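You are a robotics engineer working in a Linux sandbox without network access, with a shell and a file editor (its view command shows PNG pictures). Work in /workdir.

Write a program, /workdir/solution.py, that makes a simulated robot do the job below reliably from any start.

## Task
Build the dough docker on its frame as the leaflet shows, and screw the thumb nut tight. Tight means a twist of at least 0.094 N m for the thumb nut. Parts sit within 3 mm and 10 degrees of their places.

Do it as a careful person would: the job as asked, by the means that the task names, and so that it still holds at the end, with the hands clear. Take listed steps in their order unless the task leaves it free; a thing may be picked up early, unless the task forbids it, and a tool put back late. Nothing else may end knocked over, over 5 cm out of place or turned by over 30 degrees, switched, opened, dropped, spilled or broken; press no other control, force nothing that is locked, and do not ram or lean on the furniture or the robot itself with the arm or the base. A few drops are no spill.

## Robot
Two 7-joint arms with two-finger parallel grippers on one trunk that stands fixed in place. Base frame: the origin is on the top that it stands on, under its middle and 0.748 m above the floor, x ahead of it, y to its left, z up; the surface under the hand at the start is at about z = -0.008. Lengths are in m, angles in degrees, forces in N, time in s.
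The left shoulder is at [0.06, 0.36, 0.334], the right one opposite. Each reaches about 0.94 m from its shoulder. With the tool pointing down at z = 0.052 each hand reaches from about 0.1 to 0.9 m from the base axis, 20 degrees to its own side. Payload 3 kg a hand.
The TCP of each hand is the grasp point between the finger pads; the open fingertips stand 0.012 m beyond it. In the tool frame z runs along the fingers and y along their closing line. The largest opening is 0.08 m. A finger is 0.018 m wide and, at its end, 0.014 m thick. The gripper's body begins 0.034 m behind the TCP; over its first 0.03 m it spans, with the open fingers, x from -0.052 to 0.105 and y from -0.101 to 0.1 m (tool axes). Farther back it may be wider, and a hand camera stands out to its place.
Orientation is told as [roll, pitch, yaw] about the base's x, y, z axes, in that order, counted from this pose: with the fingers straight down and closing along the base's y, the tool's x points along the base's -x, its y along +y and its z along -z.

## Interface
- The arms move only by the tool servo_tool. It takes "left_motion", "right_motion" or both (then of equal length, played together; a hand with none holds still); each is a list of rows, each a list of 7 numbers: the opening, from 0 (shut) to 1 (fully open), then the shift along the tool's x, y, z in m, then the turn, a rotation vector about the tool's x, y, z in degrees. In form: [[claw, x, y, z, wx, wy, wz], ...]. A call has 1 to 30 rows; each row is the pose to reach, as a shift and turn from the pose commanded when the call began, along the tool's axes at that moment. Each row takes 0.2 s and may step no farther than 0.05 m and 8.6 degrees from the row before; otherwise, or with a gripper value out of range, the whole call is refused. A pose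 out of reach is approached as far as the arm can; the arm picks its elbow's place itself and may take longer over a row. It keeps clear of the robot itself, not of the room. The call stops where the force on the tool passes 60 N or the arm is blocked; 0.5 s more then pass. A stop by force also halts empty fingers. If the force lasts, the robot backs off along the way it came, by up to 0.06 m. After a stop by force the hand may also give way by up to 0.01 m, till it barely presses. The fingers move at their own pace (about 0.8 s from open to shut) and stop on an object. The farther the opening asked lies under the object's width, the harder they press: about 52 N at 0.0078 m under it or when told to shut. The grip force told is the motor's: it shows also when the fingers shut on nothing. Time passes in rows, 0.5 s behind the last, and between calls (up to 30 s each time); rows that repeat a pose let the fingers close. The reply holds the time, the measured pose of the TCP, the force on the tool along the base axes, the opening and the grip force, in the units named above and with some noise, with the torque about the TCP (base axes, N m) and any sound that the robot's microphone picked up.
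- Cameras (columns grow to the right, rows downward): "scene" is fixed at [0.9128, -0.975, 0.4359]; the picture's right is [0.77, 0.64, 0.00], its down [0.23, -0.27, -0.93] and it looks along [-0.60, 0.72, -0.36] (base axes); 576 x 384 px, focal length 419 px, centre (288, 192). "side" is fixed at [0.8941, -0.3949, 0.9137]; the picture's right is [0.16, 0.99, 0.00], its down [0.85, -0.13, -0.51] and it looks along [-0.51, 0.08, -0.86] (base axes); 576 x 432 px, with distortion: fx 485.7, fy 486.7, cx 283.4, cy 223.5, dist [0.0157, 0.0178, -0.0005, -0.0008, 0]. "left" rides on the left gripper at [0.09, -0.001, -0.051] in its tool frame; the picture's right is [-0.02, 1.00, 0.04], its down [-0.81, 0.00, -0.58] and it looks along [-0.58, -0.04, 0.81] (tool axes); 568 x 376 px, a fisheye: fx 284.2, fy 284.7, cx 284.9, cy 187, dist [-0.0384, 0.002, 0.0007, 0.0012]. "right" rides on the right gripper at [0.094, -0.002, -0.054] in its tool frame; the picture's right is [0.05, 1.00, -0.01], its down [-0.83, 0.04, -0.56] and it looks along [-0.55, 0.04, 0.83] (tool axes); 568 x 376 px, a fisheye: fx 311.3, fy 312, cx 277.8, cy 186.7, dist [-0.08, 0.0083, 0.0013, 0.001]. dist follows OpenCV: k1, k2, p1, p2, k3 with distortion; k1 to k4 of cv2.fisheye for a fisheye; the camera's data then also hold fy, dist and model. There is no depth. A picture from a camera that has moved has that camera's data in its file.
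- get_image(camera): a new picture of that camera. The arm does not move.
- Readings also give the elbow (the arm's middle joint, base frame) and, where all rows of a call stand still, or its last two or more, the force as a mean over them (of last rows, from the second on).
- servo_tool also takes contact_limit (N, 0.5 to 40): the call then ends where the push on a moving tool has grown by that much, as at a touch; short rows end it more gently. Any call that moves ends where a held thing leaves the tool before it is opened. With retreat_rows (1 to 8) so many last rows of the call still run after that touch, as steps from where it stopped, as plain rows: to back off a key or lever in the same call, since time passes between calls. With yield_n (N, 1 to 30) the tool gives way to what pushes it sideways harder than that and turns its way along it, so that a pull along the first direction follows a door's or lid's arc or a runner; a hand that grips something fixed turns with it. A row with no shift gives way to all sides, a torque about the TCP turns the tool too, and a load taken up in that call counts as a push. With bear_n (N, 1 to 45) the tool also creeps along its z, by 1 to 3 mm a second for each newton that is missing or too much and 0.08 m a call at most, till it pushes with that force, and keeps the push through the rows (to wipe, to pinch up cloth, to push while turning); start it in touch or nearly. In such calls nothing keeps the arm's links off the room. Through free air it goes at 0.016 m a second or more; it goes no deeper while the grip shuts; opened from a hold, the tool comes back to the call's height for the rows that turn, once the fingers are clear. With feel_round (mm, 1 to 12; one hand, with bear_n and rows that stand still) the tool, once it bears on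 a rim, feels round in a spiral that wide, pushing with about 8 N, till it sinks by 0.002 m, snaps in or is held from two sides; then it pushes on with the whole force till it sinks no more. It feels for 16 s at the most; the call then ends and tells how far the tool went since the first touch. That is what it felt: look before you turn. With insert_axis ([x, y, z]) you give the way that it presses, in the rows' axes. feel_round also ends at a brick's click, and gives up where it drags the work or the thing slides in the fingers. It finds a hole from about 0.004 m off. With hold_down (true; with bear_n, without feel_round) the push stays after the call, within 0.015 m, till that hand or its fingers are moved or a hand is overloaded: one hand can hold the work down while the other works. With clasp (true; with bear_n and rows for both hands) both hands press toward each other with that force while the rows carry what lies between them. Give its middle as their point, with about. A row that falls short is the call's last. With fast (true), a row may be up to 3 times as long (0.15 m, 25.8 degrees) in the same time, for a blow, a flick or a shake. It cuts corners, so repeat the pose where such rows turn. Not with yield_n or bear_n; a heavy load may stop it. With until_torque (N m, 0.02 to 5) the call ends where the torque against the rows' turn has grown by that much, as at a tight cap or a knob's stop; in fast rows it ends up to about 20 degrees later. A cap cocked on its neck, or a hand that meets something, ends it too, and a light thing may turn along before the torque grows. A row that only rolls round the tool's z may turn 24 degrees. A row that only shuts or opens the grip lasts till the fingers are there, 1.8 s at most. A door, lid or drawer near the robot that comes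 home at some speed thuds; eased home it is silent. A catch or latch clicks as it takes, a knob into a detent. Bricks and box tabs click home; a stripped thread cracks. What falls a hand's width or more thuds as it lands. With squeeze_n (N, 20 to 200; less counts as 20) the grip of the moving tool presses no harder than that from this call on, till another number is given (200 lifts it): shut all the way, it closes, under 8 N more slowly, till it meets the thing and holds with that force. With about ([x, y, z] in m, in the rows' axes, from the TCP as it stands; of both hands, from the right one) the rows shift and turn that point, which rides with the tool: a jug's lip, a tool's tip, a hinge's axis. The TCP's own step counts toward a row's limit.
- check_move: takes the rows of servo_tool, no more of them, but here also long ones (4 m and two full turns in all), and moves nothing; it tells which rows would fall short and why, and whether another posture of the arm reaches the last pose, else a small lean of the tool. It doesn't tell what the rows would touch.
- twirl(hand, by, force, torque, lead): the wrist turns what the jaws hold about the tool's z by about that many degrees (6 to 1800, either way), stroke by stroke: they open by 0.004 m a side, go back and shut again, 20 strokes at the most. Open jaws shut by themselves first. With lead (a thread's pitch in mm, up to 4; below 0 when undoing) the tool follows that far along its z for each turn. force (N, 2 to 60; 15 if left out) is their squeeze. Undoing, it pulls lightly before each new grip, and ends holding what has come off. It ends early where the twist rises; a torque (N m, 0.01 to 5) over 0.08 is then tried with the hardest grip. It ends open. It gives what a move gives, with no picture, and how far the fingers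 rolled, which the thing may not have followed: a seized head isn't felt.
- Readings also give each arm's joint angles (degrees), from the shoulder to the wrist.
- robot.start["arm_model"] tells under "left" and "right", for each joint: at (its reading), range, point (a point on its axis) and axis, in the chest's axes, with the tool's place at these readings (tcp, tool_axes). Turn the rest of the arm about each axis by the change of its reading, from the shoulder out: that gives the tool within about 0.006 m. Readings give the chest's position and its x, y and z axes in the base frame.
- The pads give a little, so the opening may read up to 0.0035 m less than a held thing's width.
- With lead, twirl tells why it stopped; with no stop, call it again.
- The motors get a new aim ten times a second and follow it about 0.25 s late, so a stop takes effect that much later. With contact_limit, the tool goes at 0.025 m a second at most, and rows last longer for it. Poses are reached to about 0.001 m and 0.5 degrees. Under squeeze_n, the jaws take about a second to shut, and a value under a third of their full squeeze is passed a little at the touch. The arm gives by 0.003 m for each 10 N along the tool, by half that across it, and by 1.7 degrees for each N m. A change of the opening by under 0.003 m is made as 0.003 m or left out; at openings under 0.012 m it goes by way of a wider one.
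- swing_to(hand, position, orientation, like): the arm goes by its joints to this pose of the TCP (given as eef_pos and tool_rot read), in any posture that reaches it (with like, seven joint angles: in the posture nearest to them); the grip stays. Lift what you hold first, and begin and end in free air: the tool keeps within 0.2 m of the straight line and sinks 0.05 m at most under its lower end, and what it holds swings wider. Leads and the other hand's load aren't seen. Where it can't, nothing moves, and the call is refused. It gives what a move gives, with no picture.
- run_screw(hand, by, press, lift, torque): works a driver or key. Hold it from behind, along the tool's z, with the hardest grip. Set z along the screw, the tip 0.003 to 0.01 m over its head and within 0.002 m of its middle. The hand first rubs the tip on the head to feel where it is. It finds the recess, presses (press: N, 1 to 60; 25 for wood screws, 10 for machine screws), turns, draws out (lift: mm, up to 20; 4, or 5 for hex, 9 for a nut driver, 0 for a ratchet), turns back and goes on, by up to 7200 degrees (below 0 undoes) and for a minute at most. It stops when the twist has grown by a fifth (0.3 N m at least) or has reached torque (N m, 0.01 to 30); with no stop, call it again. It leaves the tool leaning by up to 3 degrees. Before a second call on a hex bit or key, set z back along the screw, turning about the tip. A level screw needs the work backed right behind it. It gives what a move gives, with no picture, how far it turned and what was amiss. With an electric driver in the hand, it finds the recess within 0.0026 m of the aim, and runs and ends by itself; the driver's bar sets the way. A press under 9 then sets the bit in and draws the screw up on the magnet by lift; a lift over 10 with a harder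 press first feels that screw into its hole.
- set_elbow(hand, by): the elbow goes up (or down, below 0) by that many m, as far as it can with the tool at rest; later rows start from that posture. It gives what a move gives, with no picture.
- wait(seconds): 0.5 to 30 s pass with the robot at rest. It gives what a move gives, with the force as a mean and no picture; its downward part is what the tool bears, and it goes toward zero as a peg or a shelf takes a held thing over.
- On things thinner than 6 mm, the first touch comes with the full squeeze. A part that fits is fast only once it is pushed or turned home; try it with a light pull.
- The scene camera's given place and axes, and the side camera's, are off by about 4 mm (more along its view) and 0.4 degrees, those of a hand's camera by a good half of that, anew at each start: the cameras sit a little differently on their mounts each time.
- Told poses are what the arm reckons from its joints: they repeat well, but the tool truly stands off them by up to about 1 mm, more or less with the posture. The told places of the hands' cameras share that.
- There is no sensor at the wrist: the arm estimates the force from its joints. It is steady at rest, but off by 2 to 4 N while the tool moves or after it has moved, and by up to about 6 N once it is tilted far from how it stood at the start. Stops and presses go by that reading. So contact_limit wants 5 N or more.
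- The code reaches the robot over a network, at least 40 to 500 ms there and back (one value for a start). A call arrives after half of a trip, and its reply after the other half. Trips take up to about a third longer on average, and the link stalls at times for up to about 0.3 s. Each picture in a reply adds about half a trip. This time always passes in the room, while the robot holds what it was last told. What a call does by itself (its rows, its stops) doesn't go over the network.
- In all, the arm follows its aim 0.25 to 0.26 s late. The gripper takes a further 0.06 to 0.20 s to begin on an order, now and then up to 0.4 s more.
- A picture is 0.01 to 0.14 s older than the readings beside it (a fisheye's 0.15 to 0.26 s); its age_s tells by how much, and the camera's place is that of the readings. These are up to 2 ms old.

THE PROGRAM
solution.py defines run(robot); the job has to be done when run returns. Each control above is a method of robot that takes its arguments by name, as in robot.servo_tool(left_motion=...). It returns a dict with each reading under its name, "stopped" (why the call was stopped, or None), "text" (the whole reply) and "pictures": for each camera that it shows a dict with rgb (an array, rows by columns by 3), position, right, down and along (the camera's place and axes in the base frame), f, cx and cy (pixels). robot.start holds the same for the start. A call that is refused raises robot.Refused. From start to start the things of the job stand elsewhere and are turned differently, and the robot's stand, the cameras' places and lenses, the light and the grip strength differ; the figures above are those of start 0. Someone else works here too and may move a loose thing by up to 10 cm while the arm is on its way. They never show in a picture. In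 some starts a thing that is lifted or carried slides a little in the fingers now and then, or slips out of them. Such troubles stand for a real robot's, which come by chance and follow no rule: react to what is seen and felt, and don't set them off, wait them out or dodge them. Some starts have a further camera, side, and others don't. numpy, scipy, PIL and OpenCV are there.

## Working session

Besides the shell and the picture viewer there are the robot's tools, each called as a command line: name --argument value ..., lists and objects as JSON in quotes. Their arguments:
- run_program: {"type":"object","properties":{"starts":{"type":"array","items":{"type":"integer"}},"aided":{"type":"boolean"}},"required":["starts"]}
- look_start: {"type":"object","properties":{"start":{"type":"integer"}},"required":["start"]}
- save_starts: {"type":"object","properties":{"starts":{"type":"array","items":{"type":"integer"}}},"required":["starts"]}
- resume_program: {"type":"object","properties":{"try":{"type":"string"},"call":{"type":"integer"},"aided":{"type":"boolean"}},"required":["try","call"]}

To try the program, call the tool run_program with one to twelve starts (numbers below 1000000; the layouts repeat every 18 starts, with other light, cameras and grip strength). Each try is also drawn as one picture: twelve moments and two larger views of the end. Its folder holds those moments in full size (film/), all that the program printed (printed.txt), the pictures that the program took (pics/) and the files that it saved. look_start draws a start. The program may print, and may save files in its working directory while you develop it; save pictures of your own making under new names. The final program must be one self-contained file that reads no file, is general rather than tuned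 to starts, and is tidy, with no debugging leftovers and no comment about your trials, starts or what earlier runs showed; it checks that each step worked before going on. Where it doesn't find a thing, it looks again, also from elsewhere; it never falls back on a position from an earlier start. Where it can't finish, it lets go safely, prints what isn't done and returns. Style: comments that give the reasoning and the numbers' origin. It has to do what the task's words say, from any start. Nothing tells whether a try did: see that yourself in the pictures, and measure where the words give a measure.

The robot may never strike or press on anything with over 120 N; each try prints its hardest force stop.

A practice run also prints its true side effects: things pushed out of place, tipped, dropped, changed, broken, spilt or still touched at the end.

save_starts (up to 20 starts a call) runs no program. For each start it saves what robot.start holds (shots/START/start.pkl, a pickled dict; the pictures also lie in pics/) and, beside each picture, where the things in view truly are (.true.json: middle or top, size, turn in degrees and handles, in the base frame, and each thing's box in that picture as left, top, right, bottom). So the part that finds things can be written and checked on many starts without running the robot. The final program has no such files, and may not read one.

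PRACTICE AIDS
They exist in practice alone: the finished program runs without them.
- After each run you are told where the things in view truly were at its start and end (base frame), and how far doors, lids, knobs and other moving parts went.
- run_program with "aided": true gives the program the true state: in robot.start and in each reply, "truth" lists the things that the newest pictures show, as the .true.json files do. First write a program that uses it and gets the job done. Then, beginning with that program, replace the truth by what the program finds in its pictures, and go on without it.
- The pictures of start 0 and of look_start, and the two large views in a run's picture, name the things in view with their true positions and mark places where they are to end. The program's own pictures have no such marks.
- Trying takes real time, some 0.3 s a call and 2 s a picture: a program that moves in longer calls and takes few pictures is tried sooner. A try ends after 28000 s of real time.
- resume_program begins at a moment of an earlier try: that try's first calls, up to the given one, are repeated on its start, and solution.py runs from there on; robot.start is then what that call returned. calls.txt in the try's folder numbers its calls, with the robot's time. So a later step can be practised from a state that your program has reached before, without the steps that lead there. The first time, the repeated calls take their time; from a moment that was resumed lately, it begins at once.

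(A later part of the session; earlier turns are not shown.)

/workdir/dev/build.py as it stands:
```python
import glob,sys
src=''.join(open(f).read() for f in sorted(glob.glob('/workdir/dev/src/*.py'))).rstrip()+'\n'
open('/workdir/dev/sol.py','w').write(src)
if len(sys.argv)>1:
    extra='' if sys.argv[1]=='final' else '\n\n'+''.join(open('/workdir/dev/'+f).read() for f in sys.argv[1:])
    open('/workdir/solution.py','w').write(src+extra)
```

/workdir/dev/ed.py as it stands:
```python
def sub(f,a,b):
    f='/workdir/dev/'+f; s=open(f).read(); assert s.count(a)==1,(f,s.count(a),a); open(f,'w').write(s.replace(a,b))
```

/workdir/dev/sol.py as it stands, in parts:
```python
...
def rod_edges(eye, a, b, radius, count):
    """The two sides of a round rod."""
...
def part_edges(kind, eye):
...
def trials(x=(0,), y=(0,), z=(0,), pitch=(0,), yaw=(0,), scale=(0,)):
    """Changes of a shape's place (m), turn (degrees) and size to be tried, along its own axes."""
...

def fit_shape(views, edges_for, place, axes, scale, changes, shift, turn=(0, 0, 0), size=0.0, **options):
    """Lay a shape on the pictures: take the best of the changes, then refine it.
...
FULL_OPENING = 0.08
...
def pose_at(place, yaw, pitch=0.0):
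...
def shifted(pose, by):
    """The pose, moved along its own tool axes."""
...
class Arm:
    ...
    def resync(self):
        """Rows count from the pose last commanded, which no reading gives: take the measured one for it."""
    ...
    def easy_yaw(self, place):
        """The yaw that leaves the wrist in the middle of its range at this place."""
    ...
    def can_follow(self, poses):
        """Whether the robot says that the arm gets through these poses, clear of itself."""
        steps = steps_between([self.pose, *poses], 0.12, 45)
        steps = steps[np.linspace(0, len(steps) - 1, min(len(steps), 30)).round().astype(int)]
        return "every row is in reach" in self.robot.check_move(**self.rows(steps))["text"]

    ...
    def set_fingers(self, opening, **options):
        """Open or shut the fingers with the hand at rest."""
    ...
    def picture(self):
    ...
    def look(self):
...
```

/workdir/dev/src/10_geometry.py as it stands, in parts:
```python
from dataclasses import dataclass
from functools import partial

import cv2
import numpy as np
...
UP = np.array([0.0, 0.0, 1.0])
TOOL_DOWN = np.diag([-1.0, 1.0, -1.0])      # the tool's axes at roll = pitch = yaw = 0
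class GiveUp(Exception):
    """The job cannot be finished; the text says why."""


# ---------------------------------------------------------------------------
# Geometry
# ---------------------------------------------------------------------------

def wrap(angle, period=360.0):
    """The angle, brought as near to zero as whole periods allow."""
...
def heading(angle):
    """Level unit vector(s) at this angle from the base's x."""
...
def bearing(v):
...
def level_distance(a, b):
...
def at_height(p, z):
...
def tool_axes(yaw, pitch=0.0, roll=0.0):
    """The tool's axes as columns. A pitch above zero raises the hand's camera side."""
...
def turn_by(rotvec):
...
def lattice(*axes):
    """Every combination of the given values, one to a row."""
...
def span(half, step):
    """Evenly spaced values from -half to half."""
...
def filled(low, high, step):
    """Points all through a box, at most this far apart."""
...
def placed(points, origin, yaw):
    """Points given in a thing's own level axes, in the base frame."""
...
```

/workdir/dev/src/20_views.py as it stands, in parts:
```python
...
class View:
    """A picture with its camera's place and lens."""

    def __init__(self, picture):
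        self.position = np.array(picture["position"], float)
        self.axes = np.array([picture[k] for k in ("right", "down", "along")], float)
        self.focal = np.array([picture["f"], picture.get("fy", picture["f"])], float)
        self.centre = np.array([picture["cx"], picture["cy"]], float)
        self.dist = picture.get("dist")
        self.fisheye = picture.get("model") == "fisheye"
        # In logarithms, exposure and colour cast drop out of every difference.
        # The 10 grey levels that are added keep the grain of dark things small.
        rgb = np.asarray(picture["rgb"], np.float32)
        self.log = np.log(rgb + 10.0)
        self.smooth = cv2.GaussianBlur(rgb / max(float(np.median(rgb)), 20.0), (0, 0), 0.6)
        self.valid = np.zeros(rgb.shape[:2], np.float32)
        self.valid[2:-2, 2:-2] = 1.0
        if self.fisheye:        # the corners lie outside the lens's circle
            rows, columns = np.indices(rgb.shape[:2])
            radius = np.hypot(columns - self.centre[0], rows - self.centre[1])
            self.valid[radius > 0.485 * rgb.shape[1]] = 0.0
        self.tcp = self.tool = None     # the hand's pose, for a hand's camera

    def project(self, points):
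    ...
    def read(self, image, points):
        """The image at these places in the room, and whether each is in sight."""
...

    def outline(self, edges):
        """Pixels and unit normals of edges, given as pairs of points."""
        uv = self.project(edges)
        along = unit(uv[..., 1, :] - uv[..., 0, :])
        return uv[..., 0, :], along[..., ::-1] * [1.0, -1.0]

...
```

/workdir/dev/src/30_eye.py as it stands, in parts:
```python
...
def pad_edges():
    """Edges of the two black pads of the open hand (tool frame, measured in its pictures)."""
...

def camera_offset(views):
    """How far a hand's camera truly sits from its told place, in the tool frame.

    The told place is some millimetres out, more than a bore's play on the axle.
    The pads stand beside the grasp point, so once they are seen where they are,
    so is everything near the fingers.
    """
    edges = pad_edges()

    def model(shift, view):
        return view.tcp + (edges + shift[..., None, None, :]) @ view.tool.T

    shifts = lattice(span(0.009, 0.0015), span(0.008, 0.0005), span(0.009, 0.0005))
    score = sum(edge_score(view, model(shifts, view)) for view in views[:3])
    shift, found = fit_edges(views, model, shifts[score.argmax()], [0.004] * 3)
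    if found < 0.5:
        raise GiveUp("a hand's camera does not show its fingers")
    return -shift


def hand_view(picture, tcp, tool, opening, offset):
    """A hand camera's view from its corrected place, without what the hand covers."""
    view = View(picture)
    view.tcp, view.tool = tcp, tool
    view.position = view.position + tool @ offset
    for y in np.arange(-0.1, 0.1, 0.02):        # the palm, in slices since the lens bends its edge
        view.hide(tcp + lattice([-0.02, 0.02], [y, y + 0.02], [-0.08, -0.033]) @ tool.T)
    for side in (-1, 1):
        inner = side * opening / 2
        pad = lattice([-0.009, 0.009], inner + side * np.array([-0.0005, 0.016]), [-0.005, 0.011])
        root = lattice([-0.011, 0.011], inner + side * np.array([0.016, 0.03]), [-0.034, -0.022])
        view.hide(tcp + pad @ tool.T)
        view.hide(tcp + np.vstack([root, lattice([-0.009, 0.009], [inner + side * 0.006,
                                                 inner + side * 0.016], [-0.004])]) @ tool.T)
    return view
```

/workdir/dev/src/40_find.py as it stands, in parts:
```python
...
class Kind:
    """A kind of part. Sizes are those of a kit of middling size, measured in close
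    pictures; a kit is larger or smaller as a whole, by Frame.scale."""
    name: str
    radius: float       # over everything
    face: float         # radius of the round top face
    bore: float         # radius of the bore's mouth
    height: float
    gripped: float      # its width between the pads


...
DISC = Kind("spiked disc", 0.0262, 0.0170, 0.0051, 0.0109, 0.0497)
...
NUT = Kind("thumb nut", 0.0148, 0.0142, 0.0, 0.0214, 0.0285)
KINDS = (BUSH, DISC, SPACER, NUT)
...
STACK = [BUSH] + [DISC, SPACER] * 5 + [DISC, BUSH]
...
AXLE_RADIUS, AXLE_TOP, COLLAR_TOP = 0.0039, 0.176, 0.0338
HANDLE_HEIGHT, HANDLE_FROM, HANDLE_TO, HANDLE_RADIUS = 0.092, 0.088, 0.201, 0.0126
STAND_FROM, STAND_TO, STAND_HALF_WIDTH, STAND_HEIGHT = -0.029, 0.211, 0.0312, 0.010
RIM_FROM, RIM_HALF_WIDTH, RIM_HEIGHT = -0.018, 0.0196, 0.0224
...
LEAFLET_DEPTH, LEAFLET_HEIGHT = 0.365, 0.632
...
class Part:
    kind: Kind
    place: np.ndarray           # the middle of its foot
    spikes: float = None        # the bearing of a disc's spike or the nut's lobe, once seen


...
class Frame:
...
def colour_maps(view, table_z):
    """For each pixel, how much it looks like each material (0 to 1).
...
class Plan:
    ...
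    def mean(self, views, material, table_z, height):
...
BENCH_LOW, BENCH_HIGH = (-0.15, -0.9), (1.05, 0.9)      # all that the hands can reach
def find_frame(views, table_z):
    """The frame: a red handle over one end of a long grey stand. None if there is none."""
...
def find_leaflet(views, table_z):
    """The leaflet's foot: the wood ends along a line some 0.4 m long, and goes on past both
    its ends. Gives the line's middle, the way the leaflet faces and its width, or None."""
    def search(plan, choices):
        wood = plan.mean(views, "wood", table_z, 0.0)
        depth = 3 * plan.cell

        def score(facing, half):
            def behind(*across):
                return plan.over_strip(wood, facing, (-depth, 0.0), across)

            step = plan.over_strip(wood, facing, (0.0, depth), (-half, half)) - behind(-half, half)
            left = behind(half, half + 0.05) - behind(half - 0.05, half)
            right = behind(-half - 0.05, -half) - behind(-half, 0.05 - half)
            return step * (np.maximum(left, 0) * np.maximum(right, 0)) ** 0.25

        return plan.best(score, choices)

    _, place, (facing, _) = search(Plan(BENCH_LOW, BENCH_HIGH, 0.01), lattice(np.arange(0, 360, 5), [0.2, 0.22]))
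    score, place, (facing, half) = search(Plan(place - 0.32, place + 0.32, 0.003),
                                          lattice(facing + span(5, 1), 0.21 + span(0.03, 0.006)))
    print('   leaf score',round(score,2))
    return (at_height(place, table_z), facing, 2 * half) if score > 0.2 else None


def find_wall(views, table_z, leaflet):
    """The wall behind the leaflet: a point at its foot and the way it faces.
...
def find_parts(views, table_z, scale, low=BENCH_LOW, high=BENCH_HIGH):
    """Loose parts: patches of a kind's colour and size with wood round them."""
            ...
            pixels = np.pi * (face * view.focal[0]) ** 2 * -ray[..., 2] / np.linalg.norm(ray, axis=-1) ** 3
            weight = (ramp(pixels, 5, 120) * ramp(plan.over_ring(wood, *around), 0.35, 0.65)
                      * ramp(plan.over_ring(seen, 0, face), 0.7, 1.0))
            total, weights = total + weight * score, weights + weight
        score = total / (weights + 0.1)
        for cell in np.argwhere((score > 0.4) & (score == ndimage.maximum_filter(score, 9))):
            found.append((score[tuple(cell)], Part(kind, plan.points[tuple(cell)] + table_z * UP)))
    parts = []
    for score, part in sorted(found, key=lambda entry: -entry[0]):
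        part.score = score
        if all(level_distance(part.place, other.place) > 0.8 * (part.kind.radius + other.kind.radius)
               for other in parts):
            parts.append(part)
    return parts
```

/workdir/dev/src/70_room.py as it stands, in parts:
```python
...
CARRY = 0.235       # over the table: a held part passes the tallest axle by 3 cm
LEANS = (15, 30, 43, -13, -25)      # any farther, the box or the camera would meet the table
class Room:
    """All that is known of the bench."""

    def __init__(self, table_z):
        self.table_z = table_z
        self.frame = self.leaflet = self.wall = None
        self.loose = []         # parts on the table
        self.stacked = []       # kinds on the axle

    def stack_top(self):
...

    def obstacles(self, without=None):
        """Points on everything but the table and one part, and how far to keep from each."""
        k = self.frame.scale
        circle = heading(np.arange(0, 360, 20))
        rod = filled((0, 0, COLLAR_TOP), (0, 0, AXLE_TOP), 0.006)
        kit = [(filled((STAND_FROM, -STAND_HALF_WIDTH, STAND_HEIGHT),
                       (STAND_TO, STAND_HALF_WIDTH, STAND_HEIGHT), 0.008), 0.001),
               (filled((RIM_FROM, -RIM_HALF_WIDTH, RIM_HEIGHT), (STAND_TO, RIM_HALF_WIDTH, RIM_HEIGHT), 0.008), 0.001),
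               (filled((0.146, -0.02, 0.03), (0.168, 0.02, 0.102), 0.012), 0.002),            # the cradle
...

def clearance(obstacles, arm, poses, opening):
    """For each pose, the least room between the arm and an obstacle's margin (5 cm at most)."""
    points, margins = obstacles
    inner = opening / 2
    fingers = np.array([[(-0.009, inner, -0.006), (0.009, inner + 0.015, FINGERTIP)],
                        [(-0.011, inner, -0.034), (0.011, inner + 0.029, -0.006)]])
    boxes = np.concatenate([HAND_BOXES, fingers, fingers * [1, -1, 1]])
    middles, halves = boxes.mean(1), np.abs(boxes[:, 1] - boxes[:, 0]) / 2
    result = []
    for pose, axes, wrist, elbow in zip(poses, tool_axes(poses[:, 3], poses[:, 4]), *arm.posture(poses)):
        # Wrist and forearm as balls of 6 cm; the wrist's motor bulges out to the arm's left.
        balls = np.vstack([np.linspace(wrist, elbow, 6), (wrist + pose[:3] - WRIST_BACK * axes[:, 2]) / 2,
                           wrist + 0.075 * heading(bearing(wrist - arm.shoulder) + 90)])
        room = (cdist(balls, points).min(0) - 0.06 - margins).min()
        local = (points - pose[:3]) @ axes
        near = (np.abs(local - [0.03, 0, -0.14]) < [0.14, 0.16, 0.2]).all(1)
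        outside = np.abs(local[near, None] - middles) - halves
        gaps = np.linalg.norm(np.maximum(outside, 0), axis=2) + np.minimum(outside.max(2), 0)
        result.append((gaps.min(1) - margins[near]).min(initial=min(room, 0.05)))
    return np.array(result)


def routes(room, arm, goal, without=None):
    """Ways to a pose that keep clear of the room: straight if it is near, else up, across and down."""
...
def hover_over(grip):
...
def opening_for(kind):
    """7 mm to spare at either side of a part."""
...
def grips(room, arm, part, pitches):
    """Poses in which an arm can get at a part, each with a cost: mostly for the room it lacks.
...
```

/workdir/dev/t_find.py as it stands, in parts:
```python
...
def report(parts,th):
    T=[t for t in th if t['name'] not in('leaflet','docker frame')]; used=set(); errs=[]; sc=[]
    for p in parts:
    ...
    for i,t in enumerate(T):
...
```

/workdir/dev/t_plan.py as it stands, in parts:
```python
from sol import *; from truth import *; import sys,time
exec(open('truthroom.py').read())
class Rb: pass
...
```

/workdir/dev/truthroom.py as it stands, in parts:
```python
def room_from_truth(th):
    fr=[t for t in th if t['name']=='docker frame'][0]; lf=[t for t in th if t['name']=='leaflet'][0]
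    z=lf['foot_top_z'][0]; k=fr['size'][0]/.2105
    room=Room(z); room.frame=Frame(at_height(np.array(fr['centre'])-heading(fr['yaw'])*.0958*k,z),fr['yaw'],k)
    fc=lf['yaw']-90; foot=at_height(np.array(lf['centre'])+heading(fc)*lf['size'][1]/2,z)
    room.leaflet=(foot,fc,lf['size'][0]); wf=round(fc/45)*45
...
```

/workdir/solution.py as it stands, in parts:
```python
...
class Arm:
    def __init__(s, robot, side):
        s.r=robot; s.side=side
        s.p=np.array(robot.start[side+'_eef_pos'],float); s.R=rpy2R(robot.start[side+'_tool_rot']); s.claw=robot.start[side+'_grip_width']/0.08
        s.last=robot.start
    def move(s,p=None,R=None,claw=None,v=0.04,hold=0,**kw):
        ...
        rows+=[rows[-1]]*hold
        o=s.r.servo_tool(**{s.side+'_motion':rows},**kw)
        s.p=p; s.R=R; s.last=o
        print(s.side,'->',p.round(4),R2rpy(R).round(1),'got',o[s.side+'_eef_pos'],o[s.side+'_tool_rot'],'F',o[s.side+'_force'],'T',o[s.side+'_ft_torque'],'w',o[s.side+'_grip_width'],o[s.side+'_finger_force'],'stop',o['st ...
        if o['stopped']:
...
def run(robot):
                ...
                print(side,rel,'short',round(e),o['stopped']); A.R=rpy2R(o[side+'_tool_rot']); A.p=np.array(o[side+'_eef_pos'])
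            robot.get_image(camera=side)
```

```bash
cd /workdir/dev; python3 - <<'E'
from ed import sub
sub('src/40_find.py',"    print('   leaf score',round(score,2))\n","")
sub('src/40_find.py',"        part.score = score\n","")
sub('src/40_find.py','''    for score, part in sorted(found''','''    for _, part in sorted(found''')
sub('src/40_find.py','''    spikes: float = None        # the bearing of a disc's spike or the nut's lobe, once seen
''','''    spikes: float = None        # the bearing of a disc's spike, once seen from near by
    failures: int = 0           # how often a hand came for it in vain
''')
sub('src/10_geometry.py','''    """The job cannot be finished; the text says why."""
''','''    """The job cannot be finished; the text says why."""


class Retry(Exception):
    """A step did not work and is to be tried afresh; the text says what was amiss."""
''')
sub('src/20_views.py','''    def outline(self, edges):''','''    def hide_balls(self, centres, radii):
        """The same for balls."""
        rays = centres - self.position
        distances = np.linalg.norm(rays, axis=1)
        ahead = rays @ self.axes[2] > 0.2 * distances
        sizes = self.focal[0] * np.arcsin(np.minimum(radii / distances, 0.8))
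        for (u, v), size in zip(self.project(centres[ahead]), sizes[ahead]):
            cv2.circle(self.valid, (round(u), round(v)), round(size), 0.0, -1)

    def outline(self, edges):''')
s=open('src/40_find.py').read()
s+='''def wood_share(views, table_z, places, radius):
    """How much bare wood shows within this radius of each place; what is out of sight is not wood."""
    spots = np.vstack([share * radius * heading(np.arange(0, 360, 30)) for share in (0.6, 1.0)])
    wood = sight = 0.0
    for view in views:
        value, seen = view.read(colour_maps(view, table_z)["wood"], places[..., None, :] + spots)
        wood, sight = wood + value * seen, sight + seen
    return np.mean(wood / np.maximum(sight, 1), -1)


'''
open('src/40_find.py','w').write(s)

s=open('src/70_room.py').read()
a=s.index('    def obstacles('); b=s.index('def clearance(')
s=s[:a]+'''    def fixtures(self):
        """All but the table and the loose parts, as groups of balls: (centres, radius).
        The radii include a margin for how well each thing's place is known."""
        groups = [(filled((0, 0, 0), (0, 0, 0.09), 0.015), 0.052),          # the mast between the arms
                  (filled((-0.04, 0, 0.11), (0.04, 0, 0.11), 0.02), 0.04),
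                  (filled((0, 0, 0.12), (-0.06, 0, 0.6), 0.02), 0.03)]
        for shoulder in self.shoulders:                                     # each arm's plate and column
            foot = at_height(shoulder, self.table_z)
            groups += [(foot + filled((-0.118, -0.09, 0.005), (0.094, 0.09, 0.005), 0.014), 0.011),
                       (foot + filled((-0.06, 0, 0.03), (0, 0, 0.09), 0.03), 0.075),
                       (filled(foot + 0.12 * UP, shoulder, 0.03), 0.075)]
        k = self.frame.scale
        rod = filled((0, 0, COLLAR_TOP), (0, 0, AXLE_TOP), 0.006)
        kit = [(filled((first + 0.003, 0.003 - half, top - 0.003),          # the stand's plate and rim
                       (STAND_TO - 0.003, half - 0.003, top - 0.003), 0.0055), 0.004)
               for first, half, top in ((STAND_FROM, STAND_HALF_WIDTH, STAND_HEIGHT),
                                        (RIM_FROM, RIM_HALF_WIDTH, RIM_HEIGHT))]
        kit += [(filled((0.151, -0.015, 0.03), (0.163, 0.015, 0.097), 0.008), 0.008),         # the cradle
                (filled((0.058, 0, 0.03), (0.058, 0, HANDLE_HEIGHT), 0.006), 0.012),          # the fork
                (filled((0.066, 0, HANDLE_HEIGHT), (HANDLE_TO - 0.007, 0, HANDLE_HEIGHT), 0.006), 0.015),
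                (rod, 0.008)]
        kit += [(point + 0.019 * heading(np.arange(0, 360, 20)), 0.01) for point in rod
                if self.table_z + k * point[2] < self.stack_top() - 0.001]
        groups += [(placed(k * centres, self.frame.foot, self.frame.yaw), radius) for centres, radius in kit]
        if self.leaflet:
            foot, facing, width = self.leaflet
            up, across = filled((0, -0.5), (1, 0.5), 0.04).T
            card = np.stack([-LEAFLET_DEPTH * up, across, LEAFLET_HEIGHT * up], 1)
            flap = np.stack([-1.25 * LEAFLET_DEPTH * up, across, 0 * up], 1)
            groups.append((placed(width * np.vstack([card, flap]), foot, facing), 0.012))
        if self.wall:       # with a cable duct along it
            wall = filled((0, -0.9, 0), (0, 0.9, 1.0), 0.05)
            duct = filled((0.05, -0.9, 0.19), (0.05, 0.9, 0.28), 0.045)
            groups.append((placed(np.vstack([wall, duct]), *self.wall), 0.04))
        return groups

    def obstacles(self, without=None):
        """The centres and radii of all those balls, and of such round every loose part but one."""
        rims = [(part.place + self.frame.scale * (part.kind.radius * heading(np.arange(0, 360, 20))
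                                                  + part.kind.height * UP), 0.001)
                for part in self.loose if part is not without]
        groups = self.fixtures() + rims
        return (np.vstack([centres for centres, _ in groups]),
                np.hstack([np.full(len(centres), radius) for centres, radius in groups]))

    def note_parts(self, views):
        """Bring the list of loose parts up to date with these pictures."""
        for centres, radius in self.fixtures():
            for view in views:
                view.hide_balls(centres, radius)
        cameras = np.array([view.position[:2] for view in views])
        seen = find_parts(views, self.table_z, self.frame.scale,
                          np.maximum(cameras.min(0) - 0.5, BENCH_LOW), np.minimum(cameras.max(0) + 0.5, BENCH_HIGH))
        for part in list(self.loose):
            same = [new for new in seen if new.kind is part.kind and level_distance(new.place, part.place) < 0.018]
            if same:
                part.place = same[0].place
                seen.remove(same[0])
            elif wood_share(views, self.table_z, part.place + part.kind.height / 2 * UP, part.kind.face) > 0.85:
                self.loose.remove(part)
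        self.loose += seen


'''+s[b:]
s=s.replace('''    def __init__(self, table_z):
        self.table_z = table_z
''','''    def __init__(self, shoulders):
        self.shoulders = shoulders
        self.table_z = -0.005   # till it is measured: the robot stands within about 1 cm of the top
''')
s=s.replace('''    """For each pose, the least room between the arm and an obstacle's margin (5 cm at most)."""
    points, margins = obstacles''','''    """For each pose, the least room between the arm and an obstacle (5 cm at most)."""
    points, margins = obstacles''')
s=s.replace('''        near = (np.abs(local - [0.03, 0, -0.14]) < [0.14, 0.16, 0.2]).all(1)''','''        near = (np.abs(local - [0.03, 0, -0.14]) - margins[:, None] < [0.1, 0.12, 0.17]).all(1)''')
s=s.replace("initial=min(room, 0.05)","initial=min(room, 0.015)").replace("(5 cm at most)","(15 mm at most)")
open('src/70_room.py','w').write(s)
E
cat > src/50_measure.py <<'E'
# ---------------------------------------------------------------------------
# Measuring things from near by
# ---------------------------------------------------------------------------

def measure_frame(views, frame):
    """The frame's outline, which also gives the table's height and the kit's size."""
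    def shaft(eye):
        return rod_edges(eye, 0.045 * UP, 0.155 * UP, AXLE_RADIUS, 40)

    axes = turn_by(frame.yaw * UP)
    axle = fit_shape(views, shaft, frame.foot, axes, 1.0, trials(span(0.012, 0.0005), span(0.012, 0.0005)),
                     shift=(0.001, 0.001, 0))
    return fit_shape(views, frame_edges, axle.place, axes, 1.0,
                     trials(z=span(0.012, 0.001), yaw=span(4, 0.5), scale=span(0.08, 0.005)),
                     shift=(0.001, 0.001, 0.002), turn=(0, 0, 1), size=0.01)


def measure_part(view, part, scale):
    """A part on the table. The first of the fit's axes points along a spike."""
    turns = span(13.5, 3) if part.kind is DISC else (0,)
    return fit_shape([view], partial(part_edges, part.kind), part.place, np.eye(3), scale,
                     trials(span(0.008, 0.0007), span(0.008, 0.0007), yaw=turns),
                     shift=(0.002, 0.002, 0), turn=(0, 0, 3 * (part.kind is DISC)), size=0.02)


def measure_tip(views, frame, bare):
    """The axle's tip. The frame has about a degree of play in its stand, so the tip wanders."""
    return fit_shape(views, partial(tip_edges, length=min(bare - 0.002, 0.04)), frame.tip, np.eye(3), frame.scale,
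                     trials(span(0.005, 0.0004), span(0.005, 0.0004), span(0.002, 0.001)),
                     shift=(0.001, 0.001, 0.001), turn=(0.5, 0.5, 0))


def measure_held(view, kind, foot, scale):
    """A part in the upright hand, whose foot is expected at this place in the tool frame."""
    axes = view.tool @ TOOL_DOWN

    def edges(eye):     # a disc is held between its spikes
        between = turn_by(15 * UP)
        return part_edges(kind, eye @ between) @ between.T

    return fit_shape([view], edges, view.tcp + view.tool @ foot, axes, scale,
                     trials(x=span(0.012, 0.0003), pitch=span(20, 4)),
                     shift=(0.002, 0.0005, 0.0002), turn=(1, 5, 2), size=0.02)


def measure_stacked(view, kind, frame, foot_z):
    """A part on the axle, expected with its foot at this height."""
    share = (foot_z - frame.foot[2]) / (frame.tip[2] - frame.foot[2])
    place = frame.foot + share * (frame.tip - frame.foot)
    return fit_shape([view], partial(part_edges, kind), place, turn_by(frame.yaw * UP), frame.scale,
                     trials(z=span(0.008, 0.001), yaw=span(13.5, 3) if kind is DISC else (0,)),
                     shift=(0.0004, 0.0004, 0.003), turn=(0, 0, 3 * (kind is DISC)))


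E
cat > src/80_job.py <<'E'
# ---------------------------------------------------------------------------
# The job
# ---------------------------------------------------------------------------

SQUEEZE = 30        # N: holds any of these light parts, and is kind to the spikes
TOUCH = 6           # N: just over what the force reading wanders by while the arm moves


@dataclass
class Hold:
    """A part in a hand."""
    arm: Arm
    kind: Kind
    foot: np.ndarray    # the middle of its foot, in the tool frame
    pitch: float        # the hand's lean at which the part is level


class Builder:
    def __init__(self, robot):
        self.robot = robot
        self.arms = [Arm(robot, side) for side in ("left", "right")]
        self.room = Room([arm.shoulder for arm in self.arms])
        self.overview = []      # the survey's pictures
        self.held = None
        self.active = None      # the arm that moved last

    # Getting about

    def park(self, arm):
        """Draw an arm up and in, over the other's way. It keeps its bearing, away from the wall."""
        for turn in (0, 20, -20, 40, -40):
            place = arm.shoulder + 0.3 * heading(bearing(arm.tcp - arm.shoulder) + turn)
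            goal = pose_at(at_height(place, 0.62), arm.easy_yaw(place))
            for way in routes(self.room, arm, goal):
                if arm.can_follow(way) and arm.move(*way):
                    arm.parked = True
                    return
        raise Retry(f"the {arm.side} arm could not make room")

    def travel(self, arm, goal, then=(), without=None):
        """Take a hand to a pose, if there is a way there and on through the poses in `then`."""
        for way in islice(routes(self.room, arm, goal, without), 2):
            for other in self.arms:
                if other is not arm and not other.parked:
                    self.park(other)
            if arm.can_follow([*way, *then]):
                arm.parked, self.active = False, arm
                self.go(arm, *way)
                return True
        return False

    def go(self, arm, *poses, **options):
        if not arm.move(*poses, **options):
            raise Retry(f"the {arm.side} hand was stopped on its way")

    def axle_yaw(self, arm):
        """The yaw at which an arm works at the axle, or None if that is out of its reach.
        A disc held between two spikes then has one spike along the handle, as in the leaflet."""
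        frame = self.room.frame
        if not 0.27 < level_distance(frame.foot, arm.shoulder) < 0.74:
            return None
        middle = arm.easy_yaw(frame.foot)
        return middle + wrap(frame.yaw + 15 - middle, 30)

    # Looking

    def survey(self):
        """Find the frame, the leaflet, the wall and the parts. Nothing is known of the room
        yet, so the hands only turn on the spot, high over the table where they begin."""
        room = self.room
        views = [View(picture) for name, picture in self.robot.start["pictures"].items()
                 if name in ("scene", "side")]
        for arm in self.arms:
            shots = [(self.robot.start["pictures"][arm.side], arm.tcp, arm.tool)]
            for turn in np.sign(arm.unwound) * np.array([-125, -45, 45, 125]):
                arm.move(pose_at(arm.pose, arm.easy_yaw(arm.pose) + turn))
                shots.append((arm.picture(), arm.tcp, arm.tool))
            arm.offset = camera_offset(shots[::-1])
            views += [hand_view(*shot, FULL_OPENING, arm.offset) for shot in shots]
        room.frame = find_frame(views, room.table_z)
        if room.frame is None:
            raise GiveUp("the frame was not found")
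        room.leaflet = find_leaflet(views, room.table_z)
        room.wall = room.leaflet and find_wall(views, room.table_z, room.leaflet)
        self.overview = views + self.study_frame()
        room.note_parts(self.overview)

    def study_frame(self):
        """Pass over the frame with the nearer hand and measure it. Gives the pictures."""
        room, frame = self.room, self.room.frame
        arm = min(self.arms, key=lambda arm: level_distance(arm.shoulder, frame.foot))
        views = []
        for along in (0.21, 0.09, -0.02):
            place = frame.foot + along * heading(frame.yaw) + CARRY * UP
            middle = arm.easy_yaw(frame.foot + 0.1 * heading(frame.yaw))
            if self.travel(arm, pose_at(place, middle + wrap(frame.yaw + 90 - middle, 180))):
                views.append(arm.look())
        fit = measure_frame(views, frame)
        room.frame = Frame(fit.place, bearing(fit.axes[:, 0]), fit.scale, fit.place + fit.scale * AXLE_TOP * UP)
        room.table_z = fit.place[2]
        return views

    def search(self, kind):
        raise GiveUp(f"no {kind.name} was found")

    # Picking up and setting down

    def reach(self, part):
        """Bring a hand over a part. Gives the arm and the pose in which it is to grip."""
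        options = []
        for arm in self.arms:
            for cost, grip in grips(self.room, arm, part, (0, *LEANS)):
                # Having to set the part down again is a cost, and so is changing arms.
                detour = grip[4] != 0 or self.axle_yaw(arm) is None
                options.append((cost + 7 * detour + 4 * (arm is not self.active), arm, grip))
        for _, arm, grip in sorted(options, key=lambda option: option[0]):
            arm.opening = opening_for(part.kind)
            if self.travel(arm, hover_over(grip), [grip], part):
                return arm, grip
        raise Retry(f"no hand can get at a {part.kind.name}")

    def touch_down(self, arm, grip):
        """Lower the hand along its fingers till it touches the table. True if that was where expected."""
        above = pose_at(grip[:3] + 0.004 * UP, *grip[3:])
        if not arm.move(above, step=0.005, contact_limit=TOUCH + 2):
            return False
        arm.move(pose_at(grip[:3] - 0.007 * UP, *grip[3:]), step=0.001, contact_limit=TOUCH)
        return abs(arm.tcp[2] + 0.001 - grip[2]) < 0.004

    def pick(self, part):
        room, kind = self.room, part.kind
        part.failures += 1
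        seen_by = seen_from = None
        for _ in range(4):
            arm, grip = self.reach(part)
            if (arm is seen_by and np.linalg.norm(arm.pose[:3] - seen_from[:3]) < 0.02
                    and np.abs(arm.pose[3:] - seen_from[3:]).max() < 35):
                break
            # The part may have been moved while the hand was on its way.
            view = arm.look()
            room.note_parts([view])
            if part not in room.loose:
                raise Retry(f"a {kind.name} is no longer where it was")
            fit = measure_part(view, part, room.frame.scale)
            if fit.share < 0.25:
                room.loose.remove(part)
                raise Retry(f"what looked like a {kind.name} has another outline")
            part.place, part.spikes = fit.place, bearing(fit.axes[:, 0]) if kind is DISC else None
            seen_by, seen_from = arm, arm.pose
        else:
            raise Retry(f"no grip on a {kind.name} could be settled on")
        arm.resync()
        if not self.touch_down(arm, grip):
            arm.move(hover_over(grip))
            raise Retry(f"the fingers did not get down beside a {kind.name}")
        # The table's true height here tells how far along the camera's ray the part lies.
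        lower = grip[2] - 0.001 - arm.tcp[2]
        ray = part.place + kind.height / 2 * UP - view.position
        place = part.place - lower * ray / ray[2]
        arm.move(pose_at(grip[:3] + place - part.place, *grip[3:]))
        arm.set_fingers(0.0, squeeze_n=SQUEEZE)
        foot = (place - arm.tcp) @ arm.tool * [1, 0, 1]       # the pads have centred it
        self.held = Hold(arm, kind, foot, grip[4])
        if not self.still_held():
            self.let_go()
            arm.move(hover_over(grip))
            raise Retry(f"the fingers did not close on a {kind.name} as they should")
        room.loose.remove(part)
        self.go(arm, hover_over(grip), step=0.02)

    def still_held(self):
        """Whether the fingers stand at the part's width. The pads give by up to 3.5 mm."""
        return -0.004 < self.held.arm.width - self.room.frame.scale * self.held.kind.gripped < 0.002

    def let_go(self):
        self.held.arm.set_fingers(opening_for(self.held.kind))
        self.held = None

    def free_spots(self, near):
        """Places on the open table from which a part can be taken upright to the axle, nearest first."""
        room, frame = self.room, self.room.frame
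        spots = placed(lattice(0.09 + span(0.4, 0.02), span(0.3, 0.02), [0]), frame.foot, frame.yaw)
        centres, radii = room.obstacles()
        # Low things only have to clear the fingers, tall ones the whole hand.
        wanted = radii + np.where(centres[:, 2] + radii < room.table_z + 0.03, 0.05, 0.1)
        good = (cdist(spots[:, :2], centres[:, :2]) > wanted).all(1)
        good &= wood_share(self.overview, room.table_z, spots, 0.06) > 0.75
        good &= np.any([np.abs(level_distance(spots, arm.shoulder) - 0.52) < 0.2
                        for arm in self.arms if self.axle_yaw(arm) is not None], 0)
        return spots[good][np.argsort(level_distance(spots[good], near))]

    def set_down(self):
        """Put the held part on the open table. Gives it as a loose part."""
        room, held, arm = self.room, self.held, self.held.arm
        for spot in self.free_spots(arm.tcp)[:120:3]:
            part = Part(held.kind, spot)
            options = sorted(grips(room, arm, part, [held.pitch]), key=lambda option: option[0])
            for _, grip in options[:2]:
                if self.travel(arm, hover_over(grip), [grip]):
                    self.touch_down(arm, pose_at(grip[:3] + 0.001 * UP, *grip[3:]))
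                    arm.move(pose_at(arm.tcp + 0.003 * UP, *grip[3:]))
                    part.place = at_height(arm.tcp + arm.tool @ held.foot, room.table_z)
                    self.let_go()
                    room.loose.append(part)
                    self.go(arm, hover_over(grip))
                    return part
        raise Retry("there is no room to set a part down")

    # Building

    def line_up(self):
        """Bring the held part just over the axle's tip. Gives the pose at which its foot meets the tip."""
        room, frame, held, arm = self.room, self.room.frame, self.held, self.held.arm
        yaw = self.axle_yaw(arm)
        # From 45 mm up and 35 mm to either side, the camera sees the tip past the part.
        over = pose_at(frame.tip + 0.045 * UP, yaw)
        first, second = sorted((shifted(over, [0, side * 0.035, 0]) for side in (-1, 1)),
                               key=lambda pose: level_distance(pose, arm.pose))
        if not self.travel(arm, first, [second]):
            raise Retry(f"the {arm.side} hand has no way to the axle")
        views = [arm.look()]
        self.go(arm, second)
        views.append(arm.look())
        tip = measure_tip(views, frame, frame.tip[2] - room.stack_top())
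        if tip.share < 0.3:
            raise Retry("the axle's tip was not seen")
        frame.tip = tip.place
        part = measure_held(views[1], held.kind, held.foot, frame.scale)
        foot = (part.place - arm.tcp) @ arm.tool
        meeting = pose_at(frame.tip - tool_axes(yaw) @ foot, yaw)
        self.go(arm, pose_at(at_height(meeting, over[2]), yaw), shifted(meeting, [0, 0, -0.008]), step=0.015)
        arm.resync()
        return meeting

    def thread(self):
        """Put the held part on the axle, as far down as the palm allows, and let it slide home."""
        room, frame, kind, arm = self.room, self.room.frame, self.held.kind, self.held.arm
        meeting = self.line_up()
        if not arm.move(shifted(meeting, [0, 0, 0.005]), step=0.0012, contact_limit=TOUCH):
            arm.move(shifted(meeting, [0, 0, -0.03]))
            raise Retry(f"a {kind.name} did not find the axle")
        depth = min(0.038, frame.tip[2] - room.stack_top() - 0.001)
        arm.move(shifted(meeting, [0, 0, depth]), step=0.004, contact_limit=TOUCH)
        self.let_go()
        foot_z = room.stack_top()
        room.stacked.append(kind)
        self.go(arm, shifted(meeting, [0, 0, -0.025]), step=0.02)
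        fit = measure_stacked(arm.look(), kind, frame, foot_z)

    def screw_on(self):
        self.line_up()
        raise GiveUp("nut next")

    def add(self, kind):
        """One step of the leaflet."""
        room = self.room
        count = len(room.stacked)
        wanted = None
        for _ in range(25):
            try:
                if self.held is None:
                    # Parts beside the axle go first: the growing stack would shut them in.
                    parts = [part for part in room.loose if part.kind is kind or not part.failures
                             and level_distance(part.place, room.frame.foot) < 0.07]
                    if not any(part.kind is kind for part in parts):
                        self.search(kind)
                        continue
                    self.pick(wanted if wanted in parts else min(
                        parts, key=lambda part: (part.failures, level_distance(part.place, room.frame.foot))))
                held = self.held
                if held.kind is not kind or held.pitch or self.axle_yaw(held.arm) is None:
                    wanted = self.set_down()
                elif kind is NUT:
                    self.screw_on()
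                else:
                    self.thread()
            except Retry as why:
                print(f"Trying again: {why}.")
                wanted = None
                if self.held and not self.still_held():
                    self.let_go()
            if len(room.stacked) > count:
                return
        raise GiveUp(f"a {kind.name} could not be fitted")

    def build(self):
        self.survey()
        for kind in STACK + [NUT]:
            self.add(kind)


def run(robot):
    builder = Builder(robot)
    try:
        builder.build()
    except GiveUp as why:
        print(f"Not done: {why}.")
E
python3 - <<'E'
from ed import sub
sub('src/10_geometry.py','from functools import partial\n','from functools import partial\nfrom itertools import islice\n')
sub('src/30_eye.py','def camera_offset(views):','def camera_offset(shots):')
sub('src/30_eye.py','''    edges = pad_edges()

''','''    edges = pad_edges()
    views = [View(*shot) for shot in shots]

''')
sub('src/30_eye.py','''    view = View(picture)
    view.tcp, view.tool = tcp, tool
''','''    view = View(picture, tcp, tool)
''')
sub('src/20_views.py','def __init__(self, picture):','def __init__(self, picture, tcp=None, tool=None):')
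sub('src/20_views.py','''        self.tcp = self.tool = None     # the hand's pose, for a hand's camera''','''        self.tcp, self.tool = tcp, tool     # the hand's pose, for a hand's camera''')
E
cat > dbg.py <<'E'
# ---- dev only: logging ----
import pickle, time, traceback, builtins
np.set_printoptions(precision=1, suppress=True, linewidth=200)
LOG = open('log.txt', 'w'); REC = []; STATE = {'truth': None, 'n': 0, 't': 0, 'calls': 0}
def log(*a): builtins.print('[%d %.0f]' % (STATE['calls'], STATE['t']), *a, file=LOG, flush=True)
def print(*a): builtins.print(*a); log('PRINT', *a)
def mm(v): return np.asarray(v) * 1e3
class Spy:
    def __init__(s, r): s.r = r; s.start = r.start; s.Refused = r.Refused
    def __getattr__(s, name):
        f = getattr(s.r, name)
        def g(**k):
            o = f(**k); STATE['calls'] += 1; STATE['t'] = o.get('t', STATE['t'])
            if name == 'get_image': STATE['truth'] = o.get('truth')
            if name == 'check_move':
                if 'every row' not in o['text']: log('  check', o['text'][:230].replace('\n', ' '))
            elif name != 'get_image':
                extra = [l for l in o['text'].split('\n') if l and not l.startswith(('left', 'right', 'chest', 't:'))]
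                side = k.get('hand') or ('left' if 'left_motion' in k else 'right')
                opts = {a: b for a, b in k.items() if 'motion' not in a}
                if o['stopped'] or name != 'servo_tool' or any('heard' in l for l in extra) or 'bear_n' in k:
                    log(' ', name, opts, mm(o[side + '_eef_pos']), 'F', o[side + '_force'], 'T', o[side + '_ft_torque'], 'w', o[side + '_grip_width'], 'touch' if 'as much as was asked' in str(o['stopped']) else ' | '.join(extra)[:400])
            return o
        return g
_View = View.__init__
def _vi(s, picture, tcp=None, tool=None):
    _View(s, picture, tcp, tool); s.picture = picture; s.truth = STATE['truth']; s.opening = s.offset = None; s.call = STATE['calls']
View.__init__ = _vi
_hv = hand_view
def hand_view(picture, tcp, tool, opening, offset):
    v = _hv(picture, tcp, tool, opening, offset); v.opening = opening; v.offset = offset; return v
def pack(a):
    if isinstance(a, View): return ('VIEW', a.picture, a.tcp, a.tool, a.opening, a.offset, a.truth, a.call)
    if isinstance(a, list): return [pack(b) for b in a]
    if isinstance(a, Kind): return ('KIND', a.name)
    if isinstance(a, (Part, Frame, Fit)): return (type(a).__name__, {k: pack(v) for k, v in vars(a).items()})
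    return a
def near_truth(view, name, place):
    ts = [t for t in view.truth or [] if t['name'] == name]
    return min(ts, key=lambda t: np.linalg.norm(np.array(t['centre']) - place)) if ts else None
def spy_fn(name):
    f = globals()[name]
    def g(*a):
        rec = pack(list(a)); r = f(*a); REC.append((name, rec, pack(r)))
        v = a[0][-1] if isinstance(a[0], list) else a[0]; more = ''
        if name in ('measure_part', 'measure_held', 'measure_stacked'):
            kind = a[1].kind if name == 'measure_part' else a[1]; t = near_truth(v, kind.name, r.place + kind.height / 2 * UP); more = kind.name
            if t: more += ' true-fit %s tilt %s' % (mm(at_height(t['centre'], t['foot_top_z'][0]) - r.place), t['tilt']) + (' dyaw %.1f' % wrap(t['yaw'] - bearing(r.axes[:, 0]) + 15 * (name == 'measure_held'), 30) if kind is DISC else '')
        if name == 'measure_held': more += ' exp %s got %s rot %s' % (mm(a[2]), mm((r.place - v.tcp) @ v.tool), Rotation.from_matrix((v.tool @ TOOL_DOWN).T @ r.axes).as_rotvec(degrees=True))
        if name == 'measure_stacked': more += ' dz %.1f yaw %.1f' % (mm(r.place[2] - a[3]), wrap(bearing(r.axes[:, 0]) - a[2].yaw, 30))
        if name in ('measure_frame', 'measure_tip'):
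            t = near_truth(v, 'docker frame', r.place)
            if t:
                k = t['size'][0] / .2105; more = 'true-fit %s k %.3f dyaw %.1f tilt %s' % (mm(at_height(np.array(t['centre']) - heading(t['yaw']) * .0958 * k, t['foot_top_z'][1] - (name == 'measure_frame') * .176 * k) - r.place), k, wrap(t['yaw'] - bearing(r.axes[:, 0])) * (name == 'measure_frame'), t['tilt'])
        log(name[8:], mm(r.place), 'k %.3f share %.2f' % (r.scale, r.share), more)
        return r
    globals()[name] = g
for _n in [n for n in list(globals()) if n.startswith('measure_')]: spy_fn(_n)
_np = Room.note_parts
def _note(s, views, *a):
    before = list(s.loose); REC.append(('note_parts', pack([views, s.frame, before, s.stacked]), (s.table_z, s.leaflet, s.wall))); r = _np(s, views, *a)
    for p in s.loose:
        if p not in before:
            ts = [t for t in (near_truth(v, p.kind.name, p.place) for v in views) if t]
            e = min([level_distance(t['centre'], p.place) for t in ts], default=9)
            if before or e > .01: log('  new', p.kind.name, mm(p.place[:2]), 'err %.0f' % mm(e))
    for p in before:
        if p not in s.loose: log('  gone', p.kind.name, mm(p.place[:2]))
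    if not before: log('  parts', [sum(p.kind is k for p in s.loose) for k in KINDS])
    return r
Room.note_parts = _note
_reach = Builder.reach
def _r(s, part):
    arm, grip = _reach(s, part)
    log('reach', part.kind.name, arm.side, mm(grip[:3]), grip[3:], 'spare %.1f' % mm(clearance(s.room.obstacles(part), arm, np.linspace(grip, hover_over(grip), 5), opening_for(part.kind)).min()))
    return arm, grip
Builder.reach = _r
_run = run
def run(robot):
    t0 = time.time()
    try: _run(Spy(robot))
    except Exception: log(traceback.format_exc()); raise
    finally:
        pickle.dump(REC, open('rec.pkl', 'wb')); log('END real %.0f cpu %.0f' % (time.time() - t0, time.process_time()))
E
python3 build.py dbg.py; python3 -m pyflakes ../solution.py 2>/dev/null | head; python3 -c "import runpy; runpy.run_path('../solution.py')"; rm -f log.txt
```

```text
(no output)
```

run_program --starts '[10]' --aided true

```text
start 10: the program crashed; ended at 27 s after 16 calls; force stops 0; side effects: none; picture: runs/010_start10/film.png
truly, at the start (base frame, m): end bush middle [0.631, -0.223, -0.005], turned -17.0 degrees; spiked disc middle [0.161, 0.105, -0.004], turned -129.0 degrees; spacer middle [0.423, -0.067, -0.004], turned -44.0 degrees; spiked disc middle [0.096, 0.172, -0.004], turned 131.0 degrees; spacer middle [0.349, -0.36, -0.004], turned -136.0 degrees; spiked disc middle [0.144, -0.01, -0.004], turned 174.0 degrees; spacer middle [0.348, 0.022, -0.004], turned -32.0 degrees; spiked disc middle [0.47, -0.128, -0.004], turned -13.0 degrees; spacer middle [0.388, 0.072, -0.004], turned 176.0 degrees; spiked disc middle [0.46, -0.018, -0.004], turned 10.0 degrees; spacer middle [0.37, -0.274, -0.004], turned 176.0 degrees; spiked disc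 middle [0.302, -0.152, -0.004], turned 44.0 degrees; end bush middle [0.226, -0.09, -0.005], turned -70.0 degrees; thumb nut middle [0.453, -0.346, 0.001], turned -22.0 degrees; leaflet middle [0.632, 0.048, 0.115], turned -36.0 degrees; docker frame middle [0.347, -0.112, 0.08], turned -47.0 degrees
truly, at the end (base frame, m): end bush middle [0.631, -0.223, -0.005], turned -17.0 degrees; spiked disc middle [0.161, 0.105, -0.004], turned -129.0 degrees; spacer middle [0.423, -0.067, -0.004], turned -44.0 degrees; spiked disc middle [0.096, 0.172, -0.004], turned 131.0 degrees; spacer middle [0.349, -0.36, -0.004], turned -136.0 degrees; spiked disc middle [0.144, -0.01, -0.004], turned 174.0 degrees; spacer middle [0.348, 0.022, -0.004], turned -32.0 degrees; spiked disc middle [0.47, -0.128, -0.004], turned -13.0 degrees; spacer middle [0.388, 0.072, -0.004], turned 176.0 degrees; spiked disc middle [0.46, -0.018, -0.004], turned 10.0 degrees; spacer middle [0.37, -0.274, -0.004], turned 176.0 degrees; spiked disc middle [0.302, -0.152, -0.004], turned 44.0 degrees; end bush middle [0.226, -0.09, -0.005], turned -70.0 degrees; thumb nut middle [0.453, -0.346, 0.001], turned -22.0 degrees; leaflet middle [0.632, 0.048, 0.115], turned -36.0 degrees; docker frame middle [0.347, -0.112, 0.08], turned -47.0 degrees
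Traceback (most recent call last):
  File "solution.py", line 1351, in run
    try: _run(Spy(robot))
         ~~~~^^^^^^^^^^^^
  File "solution.py", line 1266, in run
    builder.build()
    ~~~~~~~~~~~~~^^
  File "solution.py", line 1258, in build
    self.survey()
    ~~~~~~~~~~~^^
  File "solution.py", line 1056, in survey
    self.overview = views + self.study_frame()
                            ~~~~~~~~~~~~~~~~^^
  File "solution.py", line 1067, in study_frame
    if self.travel(arm, pose_at(place, middle + wrap(frame.yaw + 90 - middle, 180))):
       ~~~~~~~~~~~^^^^^^^^^^^^^^^^^^^^^^^^^^^^^^^^^^^^^^^^^^^^^^^^^^^^^^^^^^^^^^^^^^
  File "solution.py", line 1013, in travel
    for way in islice(routes(self.room, arm, goal, without), 2):
               ~~~~~~^^^^^^^^^^^^^^^^^^^^^^^^^^^^^^^^^^^^^^^^^^
  File "solution.py", line 915, in routes
    obstacles = room.obstacles(without)
  File "solution.py", line 851, in obstacles
    groups = self.fixtures() + rims
             ~~~~~~~~~~~~~^^
  File "solution.py", line 815, in fixtures
    (filled((0, 0, 0.12), (-0.06, 0, 0.6), 0.02), 0.03)]
     ~~~~~~^^^^^^^^^^^^^^^^^^^^^^^^^^^^^^^^^^^^^
  File "solution.py", line 76, in filled
    return lattice(*[np.linspace(a, b, int(np.ceil((b - a) / step)) + 1) for a, b in zip(low, high)])
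                     ~~~~~~~~~~~^^^^^^^^^^^^^^^^^^^^^^^^^^^^^^^^^^^^^^^^
ValueError: Number of samples, -2, must be non-negative.
```

```bash
cd /workdir/dev; python3 - <<'E'
from ed import sub
sub('src/70_room.py','(filled((0, 0, 0.12), (-0.06, 0, 0.6), 0.02), 0.03)]','(np.linspace((0, 0, 0.12), (-0.06, 0, 0.6), 25), 0.03)]')
sub('truthroom.py','room=Room(z);','room=Room([np.array([.06,y,.334]) for y in(.36,-.36)]); room.table_z=z;')
E
python3 build.py dbg.py; python3 t_plan.py | grep -v '\[\]'; wc -l src/*
```

```text
0 3.2 0.974 [(['-25/9', '-13/14'], [0.74, 0.32], 'bush', [67.0, -58.0])]
6 2.4 1.031 [(['-25/9', '43/11'], [0.68, 0.41], 'bush', [108.0, 49.0])]
8 3.1 0.945 [(['43/13', '-25/13'], [0.38, 0.45], 'bush', [223.0, 5.0])]
10 2.7 0.95 [(['-25/10', '-'], [0.57, 0.32], 'disc', [90.0, -60.0])]
16 1.9 0.955 [(['43/9', '43/9'], [0.28, 0.44], 'disc', [-370.0, -36.0])]
17 2.3 1.021 [(['-25/23', '-'], [0.62, 0.43], 'acer', [16.0, 43.0]), (['-', '-25/14'], [0.85, 0.5], 'bush', [235.0, -19.0])]
   83 src/10_geometry.py
  140 src/20_views.py
   51 src/30_eye.py
  238 src/40_find.py
   91 src/45_outlines.py
   54 src/50_measure.py
  120 src/60_arm.py
  194 src/70_room.py
  297 src/80_job.py
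 1268 total
```

run_program --starts '[10]' --aided true

```text
start 10: the program ran to its end; ended at 456 s after 503 calls; force stops 0; side effects: the hand isn't clear of pricker disc; pressed on still south wall with the arm or base; picture: runs/011_start10/film.png
truly, at the start (base frame, m): end bush middle [0.631, -0.223, -0.005], turned -17.0 degrees; spiked disc middle [0.161, 0.105, -0.004], turned -129.0 degrees; spacer middle [0.423, -0.067, -0.004], turned -44.0 degrees; spiked disc middle [0.096, 0.172, -0.004], turned 131.0 degrees; spacer middle [0.349, -0.36, -0.004], turned -136.0 degrees; spiked disc middle [0.144, -0.01, -0.004], turned 174.0 degrees; spacer middle [0.348, 0.022, -0.004], turned -32.0 degrees; spiked disc middle [0.47, -0.128, -0.004], turned -13.0 degrees; spacer middle [0.388, 0.072, -0.004], turned 176.0 degrees; spiked disc middle [0.46, -0.018, -0.004], turned 10.0 degrees; spacer middle [0.37, -0.274, -0.004], turned 176.0 degrees; spiked disc middle [0.302, -0.152, -0.004], turned 44.0 degrees; end bush middle [0.226, -0.09, -0.005], turned -70.0 degrees; thumb nut middle [0.453, -0.346, 0.001], turned -22.0 degrees; leaflet middle [0.632, 0.048, 0.115], turned -36.0 degrees; docker frame middle [0.347, -0.112, 0.08], turned -47.0 degrees
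truly, at the end (base frame, m): end bush middle [0.631, -0.223, -0.005], turned -17.0 degrees; spiked disc middle [0.171, 0.108, -0.004], turned -123.0 degrees; spacer middle [0.286, -0.045, 0.065], turned 70.0 degrees; spiked disc middle [0.096, 0.172, -0.004], turned 131.0 degrees; spacer middle [0.349, -0.36, -0.004], turned -136.0 degrees; spiked disc middle [0.286, -0.045, 0.055], turned 75.0 degrees; spacer middle [0.286, -0.045, 0.045], turned 63.0 degrees; spiked disc middle [0.47, -0.128, -0.004], turned -13.0 degrees; spacer middle [0.388, 0.072, -0.004], turned 176.0 degrees; spiked disc middle [0.286, -0.045, 0.074], turned -16.0 degrees; spacer middle [0.286, -0.045, 0.084], turned 142.0 degrees; spiked disc middle [0.286, -0.045, 0.035], turned -52.0 degrees; end bush middle [0.285, -0.045, 0.027], turned -18.0 degrees; thumb nut middle [0.453, -0.346, 0.001], turned -22.0 degrees; docker frame middle [0.348, -0.112, 0.08], turned -47.0 degrees
Trying again: the left hand was stopped on its way.
Trying again: the left hand was stopped on its way.
Trying again: the left hand was stopped on its way.
Trying again: the left hand was stopped on its way.
Trying again: the left hand was stopped on its way.
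Trying again: the left hand was stopped on its way.
Trying again: the left hand was stopped on its way.
Trying again: the left hand was stopped on its way.
Trying again: the left hand was stopped on its way.
Trying again: the left hand was stopped on its way.
Trying again: the left hand was stopped on its way.
Trying again: the left hand was stopped on its way.
Trying again: the left hand was stopped on its way.
Trying again: the left arm could not make room.
Trying again: the left arm could not make room.
Trying again: the left arm could not make room.
Trying again: the left arm could not make room.
Trying again: the left arm could not make room.
Trying again: the left arm could not make room.
Trying again: the left arm could not make room.
Trying again: the left arm could not make room.
Trying again: the left arm could not make room.
Trying again: the left arm could not make room.
Trying again: the left arm could not make room.
Trying again: the left arm could not make room.
Trying again: the left arm could not make room.
Not done: a spiked disc could not be fitted.
```

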